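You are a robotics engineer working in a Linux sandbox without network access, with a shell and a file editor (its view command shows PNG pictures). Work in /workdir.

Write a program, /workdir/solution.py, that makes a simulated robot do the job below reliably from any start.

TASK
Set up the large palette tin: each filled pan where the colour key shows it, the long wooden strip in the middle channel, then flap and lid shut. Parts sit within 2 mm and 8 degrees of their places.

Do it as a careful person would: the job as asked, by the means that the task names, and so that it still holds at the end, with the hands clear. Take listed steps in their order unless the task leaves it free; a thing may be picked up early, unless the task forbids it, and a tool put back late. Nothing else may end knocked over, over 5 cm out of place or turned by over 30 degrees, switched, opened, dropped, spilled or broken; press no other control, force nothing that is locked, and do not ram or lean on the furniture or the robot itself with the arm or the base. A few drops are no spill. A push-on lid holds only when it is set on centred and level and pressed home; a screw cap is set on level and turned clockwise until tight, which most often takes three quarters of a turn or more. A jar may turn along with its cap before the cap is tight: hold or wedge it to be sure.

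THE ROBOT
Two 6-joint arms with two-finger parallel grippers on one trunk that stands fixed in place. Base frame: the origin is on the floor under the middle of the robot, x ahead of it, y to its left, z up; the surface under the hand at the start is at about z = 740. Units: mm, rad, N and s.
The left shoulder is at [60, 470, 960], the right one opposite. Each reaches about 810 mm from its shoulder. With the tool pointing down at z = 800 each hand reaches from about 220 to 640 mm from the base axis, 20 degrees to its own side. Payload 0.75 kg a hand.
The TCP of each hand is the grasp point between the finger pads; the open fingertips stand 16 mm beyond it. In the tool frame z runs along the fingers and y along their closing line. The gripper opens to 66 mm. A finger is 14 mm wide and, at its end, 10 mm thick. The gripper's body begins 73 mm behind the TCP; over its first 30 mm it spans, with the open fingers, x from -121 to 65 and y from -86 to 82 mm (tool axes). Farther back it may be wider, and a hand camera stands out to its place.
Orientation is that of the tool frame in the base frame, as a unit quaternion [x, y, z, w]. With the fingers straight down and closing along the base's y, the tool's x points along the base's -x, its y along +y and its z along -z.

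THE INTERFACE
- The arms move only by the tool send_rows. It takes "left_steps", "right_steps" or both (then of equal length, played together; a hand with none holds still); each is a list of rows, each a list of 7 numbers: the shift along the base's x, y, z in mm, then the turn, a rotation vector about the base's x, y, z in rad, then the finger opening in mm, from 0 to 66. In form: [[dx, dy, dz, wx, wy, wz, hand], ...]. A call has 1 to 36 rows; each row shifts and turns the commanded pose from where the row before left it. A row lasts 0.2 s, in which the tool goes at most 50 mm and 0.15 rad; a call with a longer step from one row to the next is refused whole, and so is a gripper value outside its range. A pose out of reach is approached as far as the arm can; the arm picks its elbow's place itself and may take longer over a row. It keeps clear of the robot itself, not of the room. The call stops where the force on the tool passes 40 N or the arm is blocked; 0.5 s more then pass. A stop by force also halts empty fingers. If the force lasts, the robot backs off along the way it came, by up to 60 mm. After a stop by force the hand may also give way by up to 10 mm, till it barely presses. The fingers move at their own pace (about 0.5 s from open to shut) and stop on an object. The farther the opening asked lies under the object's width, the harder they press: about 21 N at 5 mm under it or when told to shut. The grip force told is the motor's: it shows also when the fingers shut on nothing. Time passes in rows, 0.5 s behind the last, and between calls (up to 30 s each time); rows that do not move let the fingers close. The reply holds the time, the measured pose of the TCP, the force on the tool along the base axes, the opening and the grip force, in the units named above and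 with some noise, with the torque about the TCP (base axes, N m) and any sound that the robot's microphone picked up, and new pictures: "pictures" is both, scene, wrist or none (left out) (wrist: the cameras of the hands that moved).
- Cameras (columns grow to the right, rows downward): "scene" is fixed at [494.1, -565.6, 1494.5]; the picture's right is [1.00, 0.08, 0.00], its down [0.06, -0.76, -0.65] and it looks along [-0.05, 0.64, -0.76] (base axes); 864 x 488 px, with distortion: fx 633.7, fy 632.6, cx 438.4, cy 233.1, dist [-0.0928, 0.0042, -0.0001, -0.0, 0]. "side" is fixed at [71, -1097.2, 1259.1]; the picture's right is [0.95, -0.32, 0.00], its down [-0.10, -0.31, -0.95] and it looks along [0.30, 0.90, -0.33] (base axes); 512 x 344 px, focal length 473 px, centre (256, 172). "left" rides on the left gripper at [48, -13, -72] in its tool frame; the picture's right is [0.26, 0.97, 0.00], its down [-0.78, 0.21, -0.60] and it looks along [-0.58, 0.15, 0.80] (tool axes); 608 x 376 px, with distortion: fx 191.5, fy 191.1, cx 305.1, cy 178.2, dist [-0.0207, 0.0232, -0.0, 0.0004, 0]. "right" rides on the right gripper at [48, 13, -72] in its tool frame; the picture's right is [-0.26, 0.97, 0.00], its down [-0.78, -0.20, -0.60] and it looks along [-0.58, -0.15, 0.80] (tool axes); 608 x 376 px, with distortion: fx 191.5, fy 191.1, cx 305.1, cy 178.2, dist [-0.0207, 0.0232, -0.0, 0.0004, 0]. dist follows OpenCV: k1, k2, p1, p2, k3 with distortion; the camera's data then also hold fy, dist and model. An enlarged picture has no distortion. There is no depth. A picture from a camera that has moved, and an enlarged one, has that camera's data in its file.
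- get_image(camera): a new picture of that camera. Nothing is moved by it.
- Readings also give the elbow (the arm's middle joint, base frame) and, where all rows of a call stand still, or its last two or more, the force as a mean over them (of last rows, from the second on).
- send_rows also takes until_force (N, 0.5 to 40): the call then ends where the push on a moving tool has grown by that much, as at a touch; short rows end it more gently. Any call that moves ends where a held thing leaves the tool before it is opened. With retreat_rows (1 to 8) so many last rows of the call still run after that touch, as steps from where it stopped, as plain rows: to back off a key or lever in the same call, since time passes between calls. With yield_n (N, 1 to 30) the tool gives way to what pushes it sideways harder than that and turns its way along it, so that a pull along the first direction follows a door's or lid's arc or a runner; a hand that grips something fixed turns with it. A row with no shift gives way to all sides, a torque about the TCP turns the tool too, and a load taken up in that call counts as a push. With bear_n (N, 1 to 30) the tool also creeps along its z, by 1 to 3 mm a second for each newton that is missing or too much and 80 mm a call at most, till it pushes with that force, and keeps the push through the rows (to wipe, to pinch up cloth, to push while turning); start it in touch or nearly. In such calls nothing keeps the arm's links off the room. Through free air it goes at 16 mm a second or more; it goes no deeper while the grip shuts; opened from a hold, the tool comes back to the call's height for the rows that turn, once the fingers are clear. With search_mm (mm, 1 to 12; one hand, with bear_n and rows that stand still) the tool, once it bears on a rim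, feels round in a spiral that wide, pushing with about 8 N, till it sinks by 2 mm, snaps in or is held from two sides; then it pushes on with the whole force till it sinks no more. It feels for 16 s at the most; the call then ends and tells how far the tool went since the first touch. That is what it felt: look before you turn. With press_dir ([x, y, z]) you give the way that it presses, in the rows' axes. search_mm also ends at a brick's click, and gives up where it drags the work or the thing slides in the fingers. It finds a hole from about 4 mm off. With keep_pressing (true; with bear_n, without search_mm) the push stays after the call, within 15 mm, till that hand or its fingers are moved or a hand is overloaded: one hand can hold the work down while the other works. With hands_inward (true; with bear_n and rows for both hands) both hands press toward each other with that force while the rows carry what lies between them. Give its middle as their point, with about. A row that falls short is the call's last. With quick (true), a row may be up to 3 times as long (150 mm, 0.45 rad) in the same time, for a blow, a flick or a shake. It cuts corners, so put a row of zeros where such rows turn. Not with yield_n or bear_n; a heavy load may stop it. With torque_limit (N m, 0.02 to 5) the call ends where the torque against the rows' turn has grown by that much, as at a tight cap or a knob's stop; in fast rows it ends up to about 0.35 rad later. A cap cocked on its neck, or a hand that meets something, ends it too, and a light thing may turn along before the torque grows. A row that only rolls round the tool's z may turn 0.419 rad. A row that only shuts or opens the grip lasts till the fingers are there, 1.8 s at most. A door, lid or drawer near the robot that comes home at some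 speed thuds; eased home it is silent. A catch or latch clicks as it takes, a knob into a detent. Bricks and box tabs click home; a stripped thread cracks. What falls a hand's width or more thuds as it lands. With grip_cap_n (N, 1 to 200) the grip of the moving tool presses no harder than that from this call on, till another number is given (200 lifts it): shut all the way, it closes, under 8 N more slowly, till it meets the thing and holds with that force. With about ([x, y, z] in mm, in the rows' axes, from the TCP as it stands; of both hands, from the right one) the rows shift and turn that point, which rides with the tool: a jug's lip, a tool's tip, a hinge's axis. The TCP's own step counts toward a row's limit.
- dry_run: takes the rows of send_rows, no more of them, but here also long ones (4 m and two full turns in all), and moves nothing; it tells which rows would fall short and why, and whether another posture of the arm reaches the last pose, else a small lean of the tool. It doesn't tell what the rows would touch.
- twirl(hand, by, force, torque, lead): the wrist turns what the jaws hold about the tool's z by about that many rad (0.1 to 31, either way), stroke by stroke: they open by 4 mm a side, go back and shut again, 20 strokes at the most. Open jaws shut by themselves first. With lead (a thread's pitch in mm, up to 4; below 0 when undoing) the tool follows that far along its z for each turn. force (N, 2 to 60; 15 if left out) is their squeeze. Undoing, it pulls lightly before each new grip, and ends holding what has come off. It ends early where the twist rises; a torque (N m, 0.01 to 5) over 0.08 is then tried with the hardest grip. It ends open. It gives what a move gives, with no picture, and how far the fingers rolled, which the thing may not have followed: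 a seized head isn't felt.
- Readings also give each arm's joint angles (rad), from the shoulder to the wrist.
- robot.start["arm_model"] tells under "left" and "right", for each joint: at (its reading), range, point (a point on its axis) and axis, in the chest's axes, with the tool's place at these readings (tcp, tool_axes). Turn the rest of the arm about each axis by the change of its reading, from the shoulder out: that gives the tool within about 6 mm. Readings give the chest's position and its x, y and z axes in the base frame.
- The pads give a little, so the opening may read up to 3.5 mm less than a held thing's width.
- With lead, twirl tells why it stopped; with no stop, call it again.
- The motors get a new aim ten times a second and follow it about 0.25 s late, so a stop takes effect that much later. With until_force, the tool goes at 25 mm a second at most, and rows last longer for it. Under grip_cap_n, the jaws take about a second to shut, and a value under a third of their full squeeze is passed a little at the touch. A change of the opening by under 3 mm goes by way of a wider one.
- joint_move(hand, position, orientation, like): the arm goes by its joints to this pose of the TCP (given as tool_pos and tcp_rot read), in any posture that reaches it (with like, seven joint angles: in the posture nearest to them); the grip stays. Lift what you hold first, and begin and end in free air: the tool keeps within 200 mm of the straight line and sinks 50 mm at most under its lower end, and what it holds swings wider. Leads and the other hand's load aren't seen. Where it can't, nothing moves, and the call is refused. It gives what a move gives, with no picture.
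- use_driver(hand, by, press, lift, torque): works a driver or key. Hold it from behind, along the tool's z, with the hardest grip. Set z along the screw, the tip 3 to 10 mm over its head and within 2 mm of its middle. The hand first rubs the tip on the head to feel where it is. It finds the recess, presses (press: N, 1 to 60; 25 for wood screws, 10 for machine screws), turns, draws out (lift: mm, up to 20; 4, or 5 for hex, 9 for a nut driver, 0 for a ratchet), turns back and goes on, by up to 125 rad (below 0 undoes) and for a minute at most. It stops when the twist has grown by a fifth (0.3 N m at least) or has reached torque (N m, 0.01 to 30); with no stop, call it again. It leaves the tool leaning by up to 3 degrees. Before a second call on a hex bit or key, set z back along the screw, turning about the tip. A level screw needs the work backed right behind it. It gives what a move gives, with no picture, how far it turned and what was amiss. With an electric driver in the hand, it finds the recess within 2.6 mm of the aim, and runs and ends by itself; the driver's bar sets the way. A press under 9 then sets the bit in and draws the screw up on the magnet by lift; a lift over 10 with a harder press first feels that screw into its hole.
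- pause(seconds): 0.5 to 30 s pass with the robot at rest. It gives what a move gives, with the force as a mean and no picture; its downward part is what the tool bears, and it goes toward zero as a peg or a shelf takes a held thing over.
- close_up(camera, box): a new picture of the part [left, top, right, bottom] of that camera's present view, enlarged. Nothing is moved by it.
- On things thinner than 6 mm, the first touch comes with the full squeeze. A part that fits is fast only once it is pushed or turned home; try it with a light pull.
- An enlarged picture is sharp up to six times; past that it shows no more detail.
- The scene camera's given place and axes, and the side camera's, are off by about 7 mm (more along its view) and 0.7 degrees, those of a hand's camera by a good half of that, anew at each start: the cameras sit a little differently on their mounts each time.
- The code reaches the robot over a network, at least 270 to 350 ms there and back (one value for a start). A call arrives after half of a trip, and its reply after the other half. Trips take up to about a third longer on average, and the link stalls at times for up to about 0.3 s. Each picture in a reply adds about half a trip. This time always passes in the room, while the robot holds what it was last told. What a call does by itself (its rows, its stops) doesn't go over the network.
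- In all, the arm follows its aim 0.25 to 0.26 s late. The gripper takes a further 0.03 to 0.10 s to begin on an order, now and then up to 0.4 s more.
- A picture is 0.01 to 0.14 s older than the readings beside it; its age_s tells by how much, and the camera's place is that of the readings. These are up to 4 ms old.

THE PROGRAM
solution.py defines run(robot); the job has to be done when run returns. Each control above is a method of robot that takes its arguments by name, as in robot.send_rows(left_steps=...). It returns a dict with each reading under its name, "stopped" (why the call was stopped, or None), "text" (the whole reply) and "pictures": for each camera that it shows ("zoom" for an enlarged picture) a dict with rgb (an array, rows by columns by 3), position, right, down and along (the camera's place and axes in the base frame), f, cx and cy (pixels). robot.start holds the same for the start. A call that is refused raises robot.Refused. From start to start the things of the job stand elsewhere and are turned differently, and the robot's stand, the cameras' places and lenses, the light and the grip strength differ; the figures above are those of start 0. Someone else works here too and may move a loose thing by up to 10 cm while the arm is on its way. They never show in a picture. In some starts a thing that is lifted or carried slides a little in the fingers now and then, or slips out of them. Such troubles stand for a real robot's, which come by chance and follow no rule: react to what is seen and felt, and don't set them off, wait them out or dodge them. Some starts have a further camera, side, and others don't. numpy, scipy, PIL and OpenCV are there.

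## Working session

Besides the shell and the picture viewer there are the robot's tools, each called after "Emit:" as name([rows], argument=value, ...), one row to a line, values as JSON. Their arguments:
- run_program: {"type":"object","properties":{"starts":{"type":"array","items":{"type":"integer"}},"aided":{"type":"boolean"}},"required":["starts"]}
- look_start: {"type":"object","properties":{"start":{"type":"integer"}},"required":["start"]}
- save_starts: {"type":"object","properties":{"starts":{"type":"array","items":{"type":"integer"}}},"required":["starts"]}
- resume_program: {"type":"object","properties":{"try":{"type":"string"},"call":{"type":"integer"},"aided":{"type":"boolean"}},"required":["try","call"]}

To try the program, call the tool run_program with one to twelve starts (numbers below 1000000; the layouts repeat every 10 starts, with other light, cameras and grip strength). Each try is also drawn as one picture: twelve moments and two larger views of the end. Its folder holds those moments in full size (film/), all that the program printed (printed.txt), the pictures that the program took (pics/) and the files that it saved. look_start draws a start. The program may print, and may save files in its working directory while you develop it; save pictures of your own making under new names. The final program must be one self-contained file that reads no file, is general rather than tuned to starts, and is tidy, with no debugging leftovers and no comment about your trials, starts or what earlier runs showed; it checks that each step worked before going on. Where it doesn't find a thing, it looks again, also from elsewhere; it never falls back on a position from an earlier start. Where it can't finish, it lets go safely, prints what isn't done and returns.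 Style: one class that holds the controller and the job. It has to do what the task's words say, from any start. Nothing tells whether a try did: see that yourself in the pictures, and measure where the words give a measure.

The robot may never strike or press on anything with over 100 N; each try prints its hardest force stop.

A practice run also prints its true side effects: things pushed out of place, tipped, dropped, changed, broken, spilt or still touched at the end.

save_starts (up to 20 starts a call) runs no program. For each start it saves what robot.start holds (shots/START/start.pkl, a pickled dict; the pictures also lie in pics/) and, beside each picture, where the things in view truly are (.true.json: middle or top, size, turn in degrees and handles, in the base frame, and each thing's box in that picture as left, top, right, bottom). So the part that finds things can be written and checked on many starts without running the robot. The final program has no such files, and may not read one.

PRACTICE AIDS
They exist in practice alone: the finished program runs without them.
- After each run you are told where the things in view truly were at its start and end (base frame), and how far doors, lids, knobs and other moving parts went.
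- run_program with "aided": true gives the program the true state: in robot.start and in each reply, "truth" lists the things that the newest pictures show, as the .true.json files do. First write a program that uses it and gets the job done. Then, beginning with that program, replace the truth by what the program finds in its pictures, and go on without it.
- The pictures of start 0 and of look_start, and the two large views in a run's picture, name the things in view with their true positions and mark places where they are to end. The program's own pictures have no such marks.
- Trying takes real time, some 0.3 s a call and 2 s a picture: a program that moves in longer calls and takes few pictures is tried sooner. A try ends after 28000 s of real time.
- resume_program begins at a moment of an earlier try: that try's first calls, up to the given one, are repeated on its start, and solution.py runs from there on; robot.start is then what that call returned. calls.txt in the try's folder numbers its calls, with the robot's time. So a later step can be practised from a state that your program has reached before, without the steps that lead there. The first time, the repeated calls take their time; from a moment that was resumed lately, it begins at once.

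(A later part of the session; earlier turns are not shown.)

```bash
cd /workdir && sed -n 280,404p src/p3_models.py
```

```text
    return best_places(top, [likeness], score, np.radians(np.arange(0, 180, 10)), 4, 8)


def colour_at(view, t, half_x, half_y):
    """Median colour of a flat patch round a pose, or None if it is out of sight."""
    x, y = np.meshgrid(np.linspace(-half_x, half_x, 15), np.linspace(-half_y, half_y, 15))
    points = apply(t, np.dstack([x, y, 0 * x]))
    free = in_sight(view, points)
    return np.median(sample(view.rgb, project(view, points))[free], axis=0) if free.mean() > 0.5 else None


def tint(colour, white):
    """A paint's colour against a white beside it, in CIE Lab with lightness weighted down."""
    share = np.clip(0.9 * colour / white, 0, 1).astype(np.float32)
    return cv2.cvtColor(share.reshape(1, -1, 3), cv2.COLOR_RGB2Lab).reshape(share.shape) * (0.7, 1, 1)


def same_tint(a, b):
    return np.linalg.norm(a - b) < SAME_TINT


def pan_tint(view, t):
    """The tint of the paint in a pan at this pose, or None if it is out of sight."""
    paint = colour_at(view, t @ pose(position=(0, 0, 9.4)), 10.5, 5.5)
    rim = apply(t, outline(14.4, 8.9, 1.2, PART_HEIGHT, 1.0)[None, :, 0])
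    whites = sample(view.rgb, project(view, rim))[in_sight(view, rim)]
    if paint is None or len(whites) < 20:
        return None
    return tint(paint, whites[np.argsort(whites.min(axis=1))[len(whites) * 2 // 3:]].mean(axis=0))


def fit_part(views, half, guess, spread, reaches, boxes=()):
    """Fit a pan or the strip, which these boxes may partly hide."""
    near = [box for box in moved(inverse(guess), boxes) if distance_to(box, RIMS[half]) < 25]
    return fit_pose(views, lambda eye: showing(PART_EDGES[half], eye, near), guess, spread, reaches,
                    "pale" if half == PAN else "warm")


def leaf_angle(view, tin, name):
    """The angle at which a leaf's outline meets the most edges in a view, rounded to lying open or shut."""
    leaf = LEAVES[name]
    (near, _, _), (far, side, _) = leaf.low, leaf.high
    rim = np.concatenate([outline((far - near) / 2, side, 8.5, z, 4, (near + far) / 2)
                          for z in (leaf.low[2], leaf.high[2])])
    rim = rim[np.abs(rim[:, 0, 0] - leaf.hinge[0]) > 15]
    angles, scores = np.radians(np.arange(0, 181, 1.5)), []
    for angle in angles:
        usable, _, _, slopes = edge_slopes(view, placed(tin @ swing(name, angle), rim), 2, "pale")
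        scores.append(np.minimum(np.abs(slopes).max(axis=1) / 0.06, 1)[usable].sum() / max(usable.sum(), 30))
    angle = angles[np.argmax(scores)]
    return 0.0 if angle < 0.2 else np.pi if angle > np.pi - 0.1 else angle


def square(t, half_x, half_y):
    """The corners of a rectangle round a pose."""
    return apply(t, [(x, y, 0) for x in (-half_x, half_x) for y in (-half_y, half_y)])


# The cells of the map of the table.
GROUND_CELL = 4.0
GROUND = np.dstack(np.broadcast_arrays(*np.meshgrid(np.arange(150, 800, GROUND_CELL),
                                                    np.arange(-600, 600, GROUND_CELL)), TABLE))
# The middle of the part of a hand's picture that the fingers leave free.
SIGHT = unit((0, -0.55, 1))
# How far apart two measurements of one paint's tint may lie.
SAME_TINT = 30.0
# What the calibrated arm's model still misses in the camera's place (mm) and turn (rad).
WOBBLE = np.array([0.35, 0.35, 0.35, 0.002, 0.002, 0.002])


def grip(turn, lean, depth, along=0.0):
    """A part's pose in the tool frame, for a tool of this heading and lean whose pads reach so deep down it."""
    axes = tool_axes(turn, lean)
    middle = rz(turn) @ (along + 4 * np.sin(lean), 0, PART_HEIGHT - depth + PAD_HALF_WIDTH * abs(np.sin(lean)))
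    return inverse(pose(axes, middle - axes @ FINGERTIP))


def both_ways(t):
    return t, t @ flat_pose(0, 0, 0, np.pi)


def straddle(name, way, angle, depth, least_gap):
    """The tool's pose in the tin's frame, and its gap, with a leaf's side edge lying on the lower finger."""
    leaf, turned = LEAVES[name], swing(name, angle)
    outward = leaf.side * swing(name, np.pi / 2 + way.roll * (angle - np.pi / 2))[:3, 0]
    along = way.flip * unit(outward - way.axis * (outward @ way.axis))
    axes = np.c_[along, np.cross(way.axis, along), way.axis]
    under, over = (leaf.low[2], leaf.high[2])[::1 if angle < np.pi / 2 else -1]
    edge = apply(turned, (leaf.hinge[0] + leaf.side * way.radius, way.side * leaf.high[1], under))
    slab = np.stack(np.meshgrid(np.arange(-30, 31, 2), -way.side * np.arange(40), (0, over - under)), axis=-1)
    x, y, z = (slab.reshape(-1, 3) @ turned[:3, :3].T @ axes).T
    upward = np.sign(axes[2, 1]) or 1
    between = upward * y[(z < depth) & (np.abs(x) < PAD_HALF_WIDTH + 0.3 * np.maximum(depth - z - 6, 0))]
    gap = max(least_gap, 6 + 4 * np.ceil(np.ptp(between) / 4))
    return pose(axes, edge + axes @ ((0, upward * (between.min() + gap / 2), depth) - FINGERTIP)), gap


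def pinch(way, angle, tilt):
    """The tool's pose in the tin's frame with the lid's side wall between the pads, tilted about the hinge."""
    leaf = LEAVES["lid"]
    axes = rot((-way.side * way.lean, 0, 0)) @ ry(angle - tilt) @ tool_axes(way.heading, 0)
    lowest = SWATCHES[0, 2] + 1.5 + PAD_HALF_WIDTH * abs(axes[2, 0])
    tip = (leaf.hinge[0] + way.radius, way.side * (leaf.high[1] - 0.7), lowest)
    return swing("lid", angle) @ pose(axes, tip - axes @ FINGERTIP)


@cache
def grips(half, final):
    """Ways to hold a part, the plainest first: to seat it in the tin, or else just to move it."""
    leans = (0, -7, 7, -14, 14, -20, 20, 26) + (() if final else (32, 38, 43))
    ways = [SimpleNamespace(hold=grip(turn, np.radians(lean), SHALLOW if final else DEEP, share * length), half=half,
                            width=2 * width, lean=lean, cost=(lean / 25) ** 2 + 6 * share ** 2)
            for turn, length, width in ((0, *half), (np.pi / 2, *half[::-1])) if 2 * width < OPEN
            for lean in leans for share in (0, 0.25, -0.25, 0.5, -0.5)]
    return sorted(ways, key=lambda way: way.cost)


def over(t):
    """The pose above this one at which the tool hovers."""
    return shifted(t, (0, 0, max(HOVER - t[2, 3], 20)))


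def on_table(t):
    """Whether a part at this pose lies flat on the table."""
    return t[2, 3] < TABLE + 2 and t[2, 2] > 0.995
```

```bash
cd /workdir && cat src/p5_seeing.py
```

```text
    # ---- Looking and calibrating ------------------------------------------------------------------

    def view_of(self, hand, points, margin=1.5):
        """An enlarged picture round these points from a hand's camera, with the fingers masked by a margin."""
        lens, camera = self.lens[hand], self.camera(hand)
        local = apply(inverse(camera), points)
        flat = local[:, :2] / np.maximum(local[:, 2:], 20)
        off_axis = np.minimum(np.sum(flat ** 2, axis=1, keepdims=True), 2.5)
        flat *= 1 + lens["dist"][0] * off_axis + lens["dist"][1] * off_axis ** 2
        pixels, size = lens["f"] * flat + (lens["cx"], lens["cy"]), np.array(lens["rgb"].shape[1::-1])
        low, high = np.clip([pixels.min(axis=0), pixels.max(axis=0)], 0, size * (1, 0.6))
        half = size * np.clip(((high - low) / size).max() / 2, 1 / 12, 0.32)
        middle = np.clip((low + high) / 2, half, size - half)
        box = np.r_[middle - half, middle + half].round().astype(int).tolist()
        view = make_view(self.robot.close_up(camera=hand, box=box)["pictures"]["zoom"], camera)
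        view.hand, view.motors = hand, self.motors(hand)
        for backs in ((0, 50), (50, 80)) if margin else ():
            for finger in finger_points(self.reading[hand + "_finger_gap"], backs):
                cover(view, apply(self.tool(hand), finger), margin)
        return view

    def look_from(self, hand, point, distance, heading, lean=0.0, unlike=()):
        """Take a hand's camera to see a point, as nearly from this distance, heading and lean as it can.

        The line of sight is to differ from those of the views in unlike.
        """
        options = product((1, 1.25, 1.6), (0, 0.3, -0.3, 0.6, -0.6, 1, -1, 1.6, -1.6), np.arange(-3, 7) * 0.14)
        boxes, mount = self.obstacles(), self.mount(hand)
        for far, turn, tip in sorted(options, key=lambda o: 2 * o[0] + abs(o[1]) + 1.5 * abs(o[2] - lean)):
            axes = tool_axes(heading + turn, tip)
            t = pose(axes, point - axes @ apply(mount, far * distance * SIGHT))
            sight = unit(point - (t @ mount)[:3, 3])
            if (all(sight @ unit(point - view.camera[:3, 3]) < 0.88 for view in unlike)
                    and t[2, 3] > HOVER - 5 and self.reachable(hand, t) and self.room_clear(t, OPEN)
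                    and self.things_clear(t, OPEN, boxes, 14, self.held[hand]) and self.travel(hand, t)):
                return True
        return False

    def sighting(self, view, fit, predict, wobble):
        """A fitted pose in the camera's frame, with predict(state) for what the calibration makes of it."""
        return SimpleNamespace(pose=inverse(view.camera) @ fit.pose, predict=predict,
                               used=np.r_[self.part(view.hand), np.arange(24, len(self.state))[-3:]],
                               noise=fit_noise(fit, view, wobble))

    def weigh(self, sighting):
        """How the prediction misses a sighting, in its axes, and how that changes with the calibration."""
        def miss(state):
            t = inverse(sighting.pose) @ sighting.predict(state)
            return np.r_[t[:3, 3], rotvec(t)]

        now, slope = miss(self.state), np.zeros((6, len(self.state)))
        for i in sighting.used:
            slope[:, i] = (miss(self.state + 1e-5 * (np.arange(len(self.state)) == i)) - now) / 1e-5
        return now, slope

    def unsure(self, predict):
        """The doubt (mm and rad, its own axes) in a pose that the calibration predicts."""
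        _, slope = self.weigh(SimpleNamespace(pose=predict(self.state), predict=predict, used=range(len(self.state))))
        return np.sqrt(np.diag(slope @ self.doubt @ slope.T))

    def surprise(self, sighting):
        miss, slope = self.weigh(sighting)
        return miss @ np.linalg.solve(slope @ self.doubt @ slope.T + sighting.noise, miss)

    def learn(self, sighting):
        """Fit the calibration anew to its first and its latest sightings."""
        self.sightings.append(sighting)
        del self.sightings[20:-20]
        prior = np.r_[ARM_DOUBT, ARM_DOUBT, np.tile((1e4, 1e4, 1e2), self.stands)] ** -2
        for _ in range(8):
            information, pull = np.diag(prior), -prior * self.state
            for seen in self.sightings:
                miss, slope = self.weigh(seen)
                weight = np.linalg.inv(seen.noise)
                weight /= 1 + miss @ weight @ miss / 40
                information += slope.T @ weight @ slope
                pull -= slope.T @ weight @ miss
            self.doubt = np.linalg.inv(information)
            self.state = self.state + self.doubt @ pull
            if pull @ self.doubt @ pull < 2:
                break

    def find_fingers(self, hand):
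        """Calibrate where the hand's camera sits, from the fingers' outlines. Returns whether they showed."""
        edges = finger_model(self.reading[hand + "_finger_gap"])
        view = self.view_of(hand, square(self.tool(hand) @ pose(position=(0, 0, 8)), 22, 50), margin=0)
        guess = view.camera @ inverse(self.nominal_mount[hand])
        fit = max((fit_pose([view], lambda eye: edges, guess @ pose(position=shift), ARM_DOUBT[6:],
                            (5, 3, 1.5, 0.7, 0.5), "lit") for shift in product((0, -6, 6), repeat=3)),
                  key=lambda fit: fit.count)
        if fit.share > 0.78:
            self.learn(self.sighting(view, fit, lambda state: inverse(self.mount(hand, state)), 0.3 * WOBBLE))
        return fit.share > 0.78

    # ---- Seeing the tin ---------------------------------------------------------------------------

    def tray_edges(self):
        """The edges inside the tin, with those of the pans seated there."""
        pans = [placed(thing.seat, PART_EDGES[PAN][::3]) for thing in self.seated.values() if thing.half == PAN]
        return np.concatenate([TIN_EDGES["inside"], *pans])

    def fit_tin(self, view, guess, spread, coarse):
        """Fit the tin from a guess, on its outline over the coarse reaches and then on all its edges."""
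        outer = np.concatenate([TIN_EDGES[name] for name in ("rim", *LEAVES) if not self.angle.get(name)])
        every = np.concatenate([outer, self.tray_edges()])
        boxes = [(t, low + 0.5, high - (0.5, 0.5, 1)) for t, low, high in self.tin_boxes()]
        if coarse:
            guess = fit_pose([view], lambda eye: showing(outer, eye, boxes), guess, spread, coarse).pose
        return fit_pose([view], lambda eye: showing(every, eye, boxes), guess, spread, (2, 1, 0.6))

    def search_tin(self, view):
        """Fit the tin wherever it is in the view; None if it isn't there."""
        eye, ray, spread = view.camera[:3, 3], view.camera[:3, :3] @ SIGHT, (25, 25, 15, 0.06, 0.06, 0.15)
        top = top_view(view, TABLE + 12, eye + ray * (TABLE - eye[2]) / ray[2], 330, 3.0)
        fits = [self.fit_tin(view, shifted(t, (0, 0, -12)), spread, (12, 8, 5, 3)) for _, t in tin_places(top)]
        fit = fits and self.fit_tin(view, max(fits, key=lambda fit: fit.count).pose, spread, (4, 3, 2))
        return fit if fits and fit.share > 0.75 and fit.count > 200 else None

    def see_tin(self, view, search=False):
        """The tin's pose as this view gives it, or None. The calibration learns from it."""
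        def predictor(stand):
            return lambda state: inverse(self.camera(view.hand, view.motors, state)) @ self.tin(state, stand)

        def elsewhere(fit):
            return not self.stands or self.surprise(self.sighting(view, fit, predictor(-1), WOBBLE)) > 40

        fit = None
        if self.stands:
            spread = self.unsure(predictor(-1)) + (4, 4, 0.8, 0.004, 0.004, 0.04)
            fit = self.fit_tin(view, self.tin(), spread, ())
            if fit.share < 0.8:
                shifts = product((0, -9, 9), (0, -11, 11, -PITCH, PITCH))
                fit = best_fit([fit] + [self.fit_tin(view, self.tin() @ pose(position=(x, y, 0)), spread, (6, 4))
                                        for x, y in shifts])
            if fit.count < 60 or fit.share < (0.76 if elsewhere(fit) else 0.62):
                fit = None
        if search and (fit is None or elsewhere(fit)):
            fit = self.search_tin(view)
        if fit is None:
            return None
        if elsewhere(fit):
            self.state = np.r_[self.state, fit.pose[:2, 3], yaw_of(fit.pose)]
        sighting = self.sighting(view, fit, predictor(self.stands - 1), WOBBLE)
        self.learn(sighting)
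        view.camera = self.camera(view.hand, view.motors)
        return view.camera @ sighting.pose

    def inward(self, hand):
        """The heading from a hand's own side of the table to the other."""
        return -np.sign(self.shoulder[hand][1]) * np.pi / 2

    def find_tin(self, hand):
        """Look over the table from one place after another till the tin is found."""
        middle = self.tin()[:3, 3] if self.stands else np.array([420.0, 0.0, TABLE])
        side = np.sign(self.shoulder[hand][1])
        for turn, (x, y) in product((1, 0.4), ((0, 0), (0, 100), (0, -100), (0, 200), (-60, 50), (60, -50))):
            point = middle + (x, side * y, 0)
            if self.look_from(hand, point, 350, turn * self.inward(hand)):
                view = self.view_of(hand, square(pose(position=point), 240, 150), margin=4)
                if self.see_tin(view, search=True) is not None:
                    return
        raise RuntimeError("the tin was not found")

    def calibrate(self, hand):
        """Find the arm's and its camera's true geometry by looking at the tin from all round."""
        self.find_tin(hand)
        placed_fingers, inward = self.find_fingers(hand), self.inward(hand)
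        for distance, turn, lean in ((290, 0, 0.1), (250, -1, -0.3), (210, 0.5, 0.6), (190, 1, 0), (160, 1, 0.45)):
            tin = self.tin()
            if self.look_from(hand, tin[:3, 3], distance, turn * inward, lean):
                if self.see_tin(self.view_of(hand, square(tin, 110, 100), margin=3), search=True) is None:
                    self.find_tin(hand)
                placed_fingers = placed_fingers or self.find_fingers(hand)
        if not placed_fingers:
            raise RuntimeError(f"the {hand} hand's fingers could not be made out in its camera")

    def read_key(self):
        """Read the colours from the key inside the lid."""
        for turn in (0, 0.4, -0.4, 1.0):
            card = self.tin() @ pose(position=SWATCHES.mean(axis=0))
            hand = self.nearest(card[:3, 3])
            if self.look_from(hand, card[:3, 3], 270, wrap(yaw_of(card), np.pi) + turn, 0.1):
                view = self.view_of(hand, square(card, 75, 95))
                tin = self.see_tin(view)
                if tin is None:
                    self.find_tin(hand)
                    continue
                for place, swatch in enumerate(SWATCHES):
                    colour, white = (colour_at(view, tin @ pose(position=swatch - (x, 0, 0)), 7, 5) for x in (0, 20))
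                    if colour is not None and white is not None:
                        self.key[place] = tint(colour, white)
            if len(self.key) == len(SLOTS):
                return
        raise RuntimeError("the colour key could not be read")

    # ---- Seeing the parts -------------------------------------------------------------------------

    def parts_in(self, view, centre, half_size):
        """The pans and the strip that lie on the table round a point, as this view shows them."""
        top, found = top_view(view, TABLE + PART_HEIGHT, centre, half_size, 0.7), []
        for half, places in ((PAN, pan_places(top)), (STRIP, strip_places(top))):
            for rating, t in places:
                if rating < 0.28 or self.in_tin(t, 4):
                    continue
                fit = fit_part([view], half, shifted(t, (0, 0, -PART_HEIGHT)), (3, 3, 1.5, 0.006, 0.006, 0.12),
                               (3, 3, 2), moved(self.tin(), self.tin_boxes()))
                colour = pan_tint(view, fit.pose) if half == PAN else 0
                if fit.share > 0.42 and colour is not None:
                    found.append(SimpleNamespace(pose=flat_pose(*fit.pose[:2, 3], TABLE, yaw_of(fit.pose)), half=half,
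                                                 tint=colour, rating=rating, place="strip"))
        return found

    def note(self, found):
        """Add what was found to the loose parts, or update the part that is known there."""
        for new in sorted(found, key=lambda thing: thing.rating):
            same = [old for old in self.loose if old.half == new.half
                    and (new.half == STRIP or np.linalg.norm(old.pose[:2, 3] - new.pose[:2, 3]) < 16)]
            if same:
                vars(same[0]).update(vars(new))
            elif new.half == PAN or "strip" not in self.seated:
                self.loose.append(new)

    def scan(self, hand, point, heading, distance=330):
        """Look at a stretch of the table, and note the parts on it and its colours."""
        if self.look_from(hand, point, distance, heading):
            reach = distance / 330
            view = self.view_of(hand, square(flat_pose(*point, heading), 75 * reach, 130 * reach))
            self.see_tin(view)
            self.note(self.parts_in(view, point, 175 * reach))
            seen = cv2.erode(in_sight(view, GROUND).astype(np.uint8), np.ones((3, 3))) > 0
            self.ground[seen] = sample(cv2.GaussianBlur(view.rgb, (0, 0), 2), project(view, GROUND))[seen]

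    def survey(self, lanes=(125,)):
        """Look over the table afresh, along lanes at these distances on either side of the tin."""
        hands = sorted(HANDS, key=self.parked)
        self.find_tin(hands[0])
        self.loose, self.ground[:] = [thing for thing in self.loose if not on_table(thing.pose)], np.nan
        middle = self.tin()[1, 3]
        for hand, lane, x in product(hands, lanes, (275, 385, 495, 605)):
            side = np.sign(self.shoulder[hand][1])
            self.scan(hand, np.array([x, middle + side * lane, TABLE]), -0.26 * side)
        self.map_table()
        self.assign()

    def map_table(self):
        """Mark where the table is bare, and find the foot of the standing key behind it."""
        shade = np.log(self.ground + 10)
        hue = shade - shade.mean(axis=2, keepdims=True)
        x, y, _ = np.moveaxis(apply(inverse(self.tin()), GROUND), 2, 0)
        beside = (np.abs(x) < 130) & (np.abs(np.abs(y) - 130) < 35)
        self.bare = np.linalg.norm(hue - np.nanmedian(hue[beside], axis=0), axis=2) < 0.1
        share = self.bare[np.abs(GROUND[:, 0, 1] - self.tin()[1, 3]) < 170].mean(axis=0)
        self.card_foot = max(GROUND[0, share > 0.25, 0].max(initial=0), NEAREST_CARD - 30)

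    def assign(self):
        """Give each loose pan the open place whose colour on the key suits it, if one does."""
        pans = [thing for thing in self.loose if thing.half == PAN]
        places = [place for place in self.key if place not in self.seated]
        cost = np.array([np.linalg.norm(pan.tint - self.key[place]) for pan in pans for place in places])
        cost = np.minimum(cost, SAME_TINT).reshape(len(pans), len(places))
        for pan in pans:
            pan.place = None
        for row, column in zip(*linear_sum_assignment(cost)):
            if cost[row, column] < SAME_TINT:
                pans[row].place = places[column]

    def two_views(self, hand, point, half_size):
        """Views of a point from above and from aslant, their cameras placed by the tin where that shows.

        There are none if the tin should show and doesn't.
        """
        views, tins, bearing = [], [], self.bearing(hand, point)
        for heading, lean in ((bearing, 0.0), (bearing + wrap(yaw_of(self.tin()) - bearing, np.pi), 0.6)):
            if self.look_from(hand, point, 115 + 0.9 * half_size, heading, lean, views):
                views.append(self.view_of(hand, square(pose(position=point), half_size, half_size)))
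                tin = self.see_tin(views[-1])
                tins.append(None if tin is None else inverse(tin) @ views[-1].camera)
        if self.in_tin(pose(position=point)):
            views = [view for view, camera in zip(views, tins) if camera is not None]
            for view, camera in zip(views, (camera for camera in tins if camera is not None)):
                view.camera = self.tin() @ camera
        return views

    def fit_seated(self, views, thing):
        """Fit a part as lying flat in its place."""
        return fit_part(views, thing.half, self.seat(thing.place), (1, 1, 0.05, 0.001, 0.001, 0.03), (2, 1, 0.5),
                        self.obstacles(without=thing) if thing.half == STRIP else ())

    def locate(self, hand, thing, point):
        """Find a part near a point, however it lies, and note it as seated or loose. Returns whether it showed."""
        def like_it(fit):
            colour = pan_tint(views[0], fit.pose) if thing.half == PAN else thing.tint
            return (fit.share > 0.45 and colour is not None and same_tint(colour, thing.tint)
                    and separation([part_box(shifted(fit.pose, (0, 0, 3)), thing.half)], boxes) > -4)

        point = np.array([*point[:2], TABLE + 14])
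        views, boxes = self.two_views(hand, point, 45 + 0.6 * thing.half[1]), self.obstacles(without=thing)
        if not views:
            return False
        seated = self.fit_seated(views, thing)
        seated.score *= 1.15
        fits = [seated]
        if seated.share < 0.85 or not like_it(seated):
            eye, top = views[0].camera[:3, 3], top_view(views[0], point[2], point, 60 + thing.half[1], 1.0)
            for (_, t), z, tilt in product(paint_places(top, thing.tint) if thing.half == PAN else strip_places(top),
                                           (11, 16, 21, 27), ((0, 0), (0.25, 0), (-0.25, 0), (0, 0.2), (0, -0.2))):
                t = shifted(t, (eye - t[:3, 3]) * (TABLE + z - t[2, 3]) / (eye[2] - t[2, 3]))
                guess = t @ pose(rot(np.r_[tilt, 0] * (1 if thing.half == PAN else (0.2, 1, 1))))
                fits.append(fit_part(views, thing.half, guess @ pose(position=(0, 0, -PART_HEIGHT)),
                                     (3, 3, 3, 0.2, 0.2, 0.15), (3, 2, 1, 0.5), boxes))
        fit = next(filter(like_it, sorted(fits, key=lambda fit: -fit.score)), None)
        if fit is not None:
            thing.pose = fit.pose
            if not self.in_tin(fit.pose) and fit.pose[2, 3] < TABLE + 4 and fit.pose[2, 2] > 0.98:
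                thing.pose = flat_pose(*fit.pose[:2, 3], TABLE, yaw_of(fit.pose))
            if self.sits(thing):
                thing.seat = inverse(self.tin()) @ thing.pose
                self.seated[thing.place] = thing
            else:
                self.loose.append(thing)
        return fit is not None

    def off_seat(self, thing):
        """A part's pose relative to its seat."""
        return max(both_ways(inverse(self.seat(thing.place)) @ thing.pose), key=lambda t: t[0, 0])

    def sits(self, thing):
        t = self.off_seat(thing)
        return np.abs(t[:2, 3]).max() < 2 and apply(t, RIMS[thing.half])[:, 2].max() < PART_HEIGHT + 2.2
```

```bash
cd /workdir && cat src/p6_plan.py src/p7_handling.py
```

```text
    # ---- Planning ---------------------------------------------------------------------------------

    def seat(self, place):
        """The pose of a part in its place."""
        return self.tin() @ SEATS[place]

    def strain(self, hand, t, gap, boxes, margin):
        """How awkward it is for a hand to come down to a pose from above; infinite if it can't."""
        q = self.motors_for(hand, t)
        if not (in_range(q) and self.reachable(hand, shifted(t, (0, 0, CROSSING - t[2, 3])))
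                and self.room_clear(t, gap, LOW_BODY)
                and all(self.things_clear(shifted(t, (0, 0, z)), gap, boxes, margin) for z in (0, 14, 30))):
            return np.inf
        return awkwardness(q) + 3 * (not self.room_clear(t, gap))

    def release_height(self, load, at, boxes):
        """How near to its seat a part can be brought before the fingers would meet the tin or what is in it."""
        t = at @ inverse(load.hold)
        return next((z for z in np.arange(1.5, 14, 0.6)
                     if self.things_clear(shifted(t, (0, 0, z)), load.width + 5, boxes, 0.8)), 14.0)

    def picks(self, thing, at, final, boxes):
        """The ways in which either hand can lift a part from a pose, the plainest first."""
        above = (at, np.array([-thing.half[0], -thing.half[1], 8]), np.array([*thing.half, 45]))
        if separation([above], boxes) < -1.5:
            return
        for way, hand, source in product(grips(thing.half, final), HANDS, both_ways(at)):
            name = (thing.place, hand, way.width, way.lean)
            for gap, margin, extra in ((way.width + 12, 2, 0), (way.width + 6, 0.8, 1.5)):
                cost = self.strain(hand, source @ inverse(way.hold), gap, boxes, margin)
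                if cost < np.inf:
                    yield SimpleNamespace(hand=hand, way=way, source=source, gap=gap, name=name,
                                          cost=way.cost + cost + extra + self.attempts[name])
                    break

    def best_move(self, picks, target, boxes, seating):
        """The plainest of these picks that can put the part down at the target, or None."""
        best, (opening, margin) = None, (5, 0.5) if seating else (12, 4)
        for pick in picks:
            if best is not None and pick.way.cost + 0.25 * seating > best.cost:
                break
            for end in both_ways(target):
                t = end @ inverse(pick.way.hold)
                if not self.reachable(pick.hand, t):
                    continue
                drop = self.release_height(pick.way, end, boxes) if seating else 0
                cost = pick.cost + drop / 6 + self.strain(pick.hand, shifted(t, (0, 0, drop)),
                                                          pick.way.width + opening, boxes, margin)
                tin_in_view = abs(apply(inverse(self.tin()) @ t, (35, 0, 0))[1]) < 83
                cost += 1.2 * (seating and not tin_in_view)
                if cost < (np.inf if best is None else best.cost):
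                    best = SimpleNamespace(**{**vars(pick), "cost": cost}, target=end, seating=seating,
                                           action=self.transfer)
        return best

    def seating_move(self, thing, at=None):
        """How a part can go straight into its place, from where it lies or from a pose, with the flap open."""
        angle, self.angle["flap"] = self.angle["flap"], 0.0
        boxes = self.obstacles(without=thing)
        self.angle["flap"] = angle
        picks = self.picks(thing, thing.pose if at is None else at, True, boxes)
        return self.best_move(picks, self.seat(thing.place), boxes, True)

    def room_round(self, points):
        """How far the bare table reaches round these points."""
        room = GROUND_CELL * cv2.distanceTransform(self.bare.astype(np.uint8), cv2.DIST_L2, 3)
        return sample(room, (np.atleast_2d(points)[None, :, :2] - GROUND[0, 0, :2]) / GROUND_CELL)[0]

    def free_spots(self, thing):
        """Poses on the bare table, clear of the open tin and the other parts, that a part may be left at."""
        tin, points = self.tin(), GROUND[::4, ::4].reshape(-1, 3)
        boxes = [part_box(other.pose, other.half) for other in self.loose if other is not thing]
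        boxes.append((tin, np.array([-150, -90, 0]), np.array([160, 90, PART_HEIGHT])))
        room = self.room_round(points)
        reach = np.max([np.linalg.norm(points - shoulder, axis=1) for shoulder in self.shoulder.values()], axis=0)
        detour = np.linalg.norm(points - tin[:3, 3], axis=1) + np.linalg.norm(points - thing.pose[:3, 3], axis=1)
        for index in np.argsort(reach + 0.3 * detour - 2 * np.minimum(room, 36)):
            for yaw in np.radians((0, 90, 45, 135, 22, 68, 112, 158)) if room[index] > 20 else ():
                t = flat_pose(*points[index], yaw_of(tin) + yaw)
                if (separation([part_box(t, thing.half)], boxes) > 14
                        and self.room_round(apply(t, RIMS[thing.half])).min() > 11):
                    yield t

    def relay_move(self, thing):
        """How a part can be moved to a spot from where it can go into its place, or else nearer to one."""
        boxes = self.obstacles(without=thing)
        picks, moves = list(islice(self.picks(thing, thing.pose, False, boxes), 30)), []
        for index, spot in enumerate(islice(self.free_spots(thing), 500) if picks else ()):
            move = self.best_move(picks, spot, boxes, False)
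            if move is not None:
                onward = self.seating_move(thing, spot)
                move.cost += 20 + index / 100 if onward is None else onward.cost
                moves.append(move)
                if sum(move.cost < 20 for move in moves) >= 8 or len(moves) > 40:
                    break
        return min(moves, key=lambda move: move.cost, default=None)

    def touch(self, point, shift, turn, boxes):
        """The plainest way to set shut fingertips on a point and to shift and turn it, or None."""
        best, motion = None, pose(rz(turn), point + shift) @ pose(position=-point)
        for lean, heading, hand in product((0, 0.12, -0.12, 0.25, -0.25, 0.4, 0.55, 0.7, 0.8), range(16), HANDS):
            if best is not None and 4 * lean ** 2 > best.cost:
                break
            axes, name = tool_axes(yaw_of(self.tin()) + heading * np.pi / 8, lean), (hand, heading, lean)
            first = pose(axes, point - axes @ (FINGERTIP + (np.sign(lean) * PAD_HALF_WIDTH, 0, 0)))
            cost = 4 * lean ** 2 + 0.2 * self.attempts[name] + self.strain(hand, first, 0, boxes, 0.5)
            if cost < (np.inf if best is None else best.cost) and self.strain(hand, motion @ first, 0, boxes, -4) < 9:
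                best = SimpleNamespace(hand=hand, first=first, last=motion @ first, cost=cost, name=name,
                                       action=self.drag)
        return best

    def dragging(self, thing, shift, turn=0.0):
        """How a part can be drawn along under the fingertips."""
        point = apply(thing.pose, (0, 0, PART_HEIGHT))
        point[2] = (point[2] + corners(part_box(thing.pose, thing.half))[:, 2].max()) / 2
        return self.touch(point, shift, turn, self.obstacles(without=thing))

    def homing_move(self, thing, within=8):
        """How a part that lies in the tin this near to its place can be drawn off the ribs into it."""
        off = self.off_seat(thing)
        if not self.in_tin(thing.pose) or np.hypot(*off[:2, 3]) > within:
            return None
        way = self.tin()[:3, :3] @ np.r_[off[:2, 2] * thing.half - off[:2, 3], 0]
        return self.dragging(thing, unit(way) * min(np.linalg.norm(way) + 4, 24), -1.3 * yaw_of(off))

    def freeing_move(self, thing):
        """How a part that no hand can pick up can be drawn to where one can."""
        if not on_table(thing.pose):
            return self.homing_move(thing, np.inf)
        boxes, options = self.obstacles(without=thing), []
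        if next(self.picks(thing, thing.pose, False, boxes), None) is not None:
            return None
        least = min(3, separation([part_box(thing.pose, thing.half)], boxes))
        for length, angle in product((30, 45, 65, 90), np.arange(16) * np.pi / 8):
            way = rz(angle)[:, 0]
            swept = [part_box(shifted(thing.pose, u * length * way), thing.half) for u in np.linspace(0.2, 1, 5)]
            if separation(swept, boxes) >= least and self.room_round(swept[-1][0][:3, 3] + 10 * way)[0] > 8:
                costs = [pick.cost for pick in islice(self.picks(thing, swept[-1][0], False, boxes), 4)]
                options += [(min(costs) + length / 30, length * way)] if costs else []
        moves = (self.dragging(thing, shift) for _, shift in sorted(options, key=lambda option: option[0]))
        return next(filter(None, moves), None)

    # ---- Picking up and putting down --------------------------------------------------------------

    def lower(self, hand, end, height, tolerance):
        """Lower the fingertips to a pose from a hover this high over it. Returns whether the way was free."""
        return (self.settle(hand, shifted(end, (0, 0, height)), FINGERTIP, (tolerance, 2.0))
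                and self.sink(hand, FINGERTIP, self.too_high(hand, end)))

    def too_high(self, hand, end):
        return (apply(self.tool(hand), FINGERTIP) - apply(end, FINGERTIP))[2]

    def rise(self, hand, gap=None):
        """Go straight up, slowly at first; once the fingers are clear they may open to a gap."""
        t = self.tool(hand)
        heights = np.r_[3, 7, 12, np.linspace(18, over(t)[2, 3] - t[2, 3], 3)]
        gaps = [self.gap[hand]] * 4 + [gap or self.gap[hand]] * 2
        return self.follow(hand, [self.motors_for(hand, shifted(t, (0, 0, z))) for z in heights], 2, gaps)

    def refit(self, hand, thing, at):
        """The pose of a part that should lie near a pose, from a close picture; None if it isn't there."""
        view = self.view_of(hand, square(shifted(at, (0, 0, 6)), thing.half[0] + 14, thing.half[1] + 14))
        tilt, boxes = 0.004 if on_table(at) else 0.02, self.obstacles(without=thing)
        fit = best_fit(fit_part([view], thing.half, at @ pose(position=(x, y, 0)), (6, 6, 0.1, tilt, tilt, 0.15),
                                (4, 2.5, 1.2), boxes) for x, y in product((0, -4, 4), repeat=2))
        fit = fit_part([view], thing.half, fit.pose, (2, 2, 0.3, tilt, tilt, 0.05), (1.2, 0.6, 0.6), boxes)
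        colour = pan_tint(view, fit.pose) if thing.half == PAN else None
        if fit.share < 0.45 or fit.count < 30 or (colour is not None and not same_tint(colour, thing.tint)):
            return None
        return fit.pose

    def holding(self, hand):
        return abs(self.reading[hand + "_finger_gap"] - (self.held[hand].width - 1.5)) < 3.5

    def pick(self, thing, move):
        """Lift a part. Returns whether the hand holds it."""
        hand, hold = move.hand, move.way.hold
        self.gap[hand] = move.gap
        source = self.refit(hand, thing, move.source) if self.travel(hand, over(move.source @ inverse(hold))) else None
        if source is None:
            return False
        thing.pose, t = source, source @ inverse(hold)
        if self.strain(hand, t, move.gap, self.obstacles(without=thing), -1.5) == np.inf:
            return False
        free = self.lower(hand, t, 13, (move.gap - move.way.width) / 7)
        if free and 1 < self.too_high(hand, t) < 3:
            free = self.sink(hand, FINGERTIP, self.too_high(hand, t))
        if not free or self.too_high(hand, t) > 1.8:
            self.rise(hand)
            return False
        thing.hold, thing.width = inverse(self.tool(hand)) @ source, move.way.width
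        thing.hold[1, 3] = hold[1, 3]
        self.set_gap(hand, move.way.width - 7)
        self.held[hand] = thing
        self.forget(thing)
        return self.rise(hand) and self.holding(hand)

    def forget(self, thing):
        self.loose = [other for other in self.loose if other is not thing]
        self.seated.pop(thing.place, None)

    def check_hold(self, hand):
        """Measure how the hand holds its part, which may have slid or tipped between the pads."""
        thing, tool = self.held[hand], self.tool(hand)
        top = tool @ thing.hold @ pose(position=(0, 0, PART_HEIGHT))
        view = self.view_of(hand, square(top, thing.half[0] + 8, thing.half[1] + 8), margin=0)
        pivot, along = pose(position=FINGERTIP), np.abs(thing.hold[0, :3]).round()
        spread = np.r_[(1, 1, 2) + 2 * along, 0.08 + 0.12 * along[1], 0.08 + 0.12 * along[0], 0.04]
        tip = 0.2 if thing.half == PAN else 0.06
        fit = best_fit(fit_part([view], thing.half, tool @ pivot @ pose(ry(pitch), (x, 0, 0)) @ inverse(pivot)
                                @ thing.hold, spread, (2.5, 1.5, 0.8, 0.6))
                       for pitch, x in product((0, tip, -tip), (0, 3, -3)))
        if fit.share > 0.5:
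            thing.hold = inverse(tool) @ fit.pose

    def tin_near(self, hand, place):
        """The tin's pose, from a close picture round a place in it; None if it doesn't show there."""
        thing = self.held[hand]
        view = self.view_of(hand, square(shifted(self.seat(place), (0, 0, 12)), 65, 55 + 0.6 * thing.half[1]))
        cover(view, corners(part_box(self.tool(hand) @ thing.hold, thing.half)), 1.5)
        return self.see_tin(view)

    def let_go(self, hand, opening):
        """Open the fingers by so much more than the part's width, and go up."""
        thing, self.held[hand] = self.held[hand], None
        thing.pose = self.tool(hand) @ thing.hold
        self.set_gap(hand, thing.width + opening)
        self.rise(hand, 50)

    def put_down(self, hand, spot):
        """Leave the held part on the table, if it can be brought there."""
        thing = self.held[hand]
        if self.travel(hand, over(spot @ inverse(thing.hold))) and self.holding(hand):
            self.check_hold(hand)
            if self.lower(hand, shifted(spot, (0, 0, 1)) @ inverse(thing.hold), 8, 3) and self.holding(hand):
                self.let_go(hand, 10)

    def put_aside(self, hand):
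        """Leave the held part wherever there is room, or note where it has left the hand."""
        thing, boxes = self.held[hand], self.obstacles()
        spots = (end for spot in self.free_spots(thing) for end in both_ways(spot)
                 if self.strain(hand, end @ inverse(thing.hold), thing.width + 10, boxes, 3) < 4)
        for spot in islice(spots, 0, 60, 15) if self.holding(hand) else ():
            self.put_down(hand, spot)
            if self.held[hand] is None or not self.holding(hand):
                break
        if self.held[hand] is not None:
            if self.holding(hand):
                raise RuntimeError(f"the {hand} hand found no room to put a part down")
            thing.pose, self.held[hand] = self.tool(hand) @ thing.hold, None

    def put_in(self, hand, local):
        """Let the held part down at a pose in the tin's frame, once pictures show that it hovers right over it."""
        def aim(height):
            return shifted(tin @ local, (0, 0, height)) @ inverse(thing.hold)

        def miss():
            return np.abs(apply(self.tool(hand) @ thing.hold, ends) - apply(tin @ local, ends))[:, :2].max()

        thing, tin, blind = self.held[hand], self.tin(), False
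        ends, tolerance = [(0, s * thing.half[1], 0) for s in (-1, 1)], 1.2 if thing.half == PAN else 0.7
        for attempt in range(9):
            close = attempt > 0 and miss() < 7
            there = (self.settle(hand, aim(14), apply(thing.hold, ends), (0.7 * tolerance, 2.0)) if close
                     else self.travel(hand, aim(24)))
            if not (there and self.holding(hand)):
                return
            seen = self.tin_near(hand, thing.place)
            if seen is None and not blind:
                close, point = False, self.seat(thing.place)[:3, 3]
                blind = self.look_from(hand, point, 150, yaw_of(self.tool(hand) @ pose(ry(np.pi))), 0.3)
                seen = self.tin_near(hand, thing.place)
                if seen is None:
                    self.find_tin(hand)
                    seen, blind = self.tin(), False
            tin = tin if seen is None else seen
            self.check_hold(hand)
            if close and miss() < tolerance * (0.9 + attempt / 10):
                drop = self.release_height(thing, tin @ local, moved(tin, self.tin_boxes()))
                if self.sink(hand, apply(thing.hold, (0, 0, 0)), self.too_high(hand, aim(drop))) and self.holding(hand):
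                    self.let_go(hand, 5 if drop > 3 else 8)
                return

    def transfer(self, thing, move):
        """Pick a part up and put it where the move says, or else aside."""
        local = inverse(self.tin()) @ move.target
        if self.pick(thing, move):
            if move.seating:
                self.put_in(move.hand, local)
            else:
                self.put_down(move.hand, move.target)
        if self.held[move.hand] is not None:
            self.put_aside(move.hand)

    def press(self, touch):
        """Press shut fingertips down and draw them along, as a touch says."""
        hand, first, last = touch.hand, shifted(touch.first, -PRESS * UP), shifted(touch.last, -PRESS * UP)
        self.gap[hand] = 0
        if self.travel(hand, over(first)):
            if self.lower(hand, first, 10, 2):
                step = max(1.5, np.linalg.norm((last - first)[:3, 3]) / 12)
                self.follow(hand, [self.motors_for(hand, t) for t in self.line(hand, first, last, step)], 2)
            self.rise(hand, 50)

    def drag(self, thing, move):
        """Draw a part along under the fingertips."""
        self.press(move)
        thing.pose = move.last @ inverse(move.first) @ thing.pose
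```

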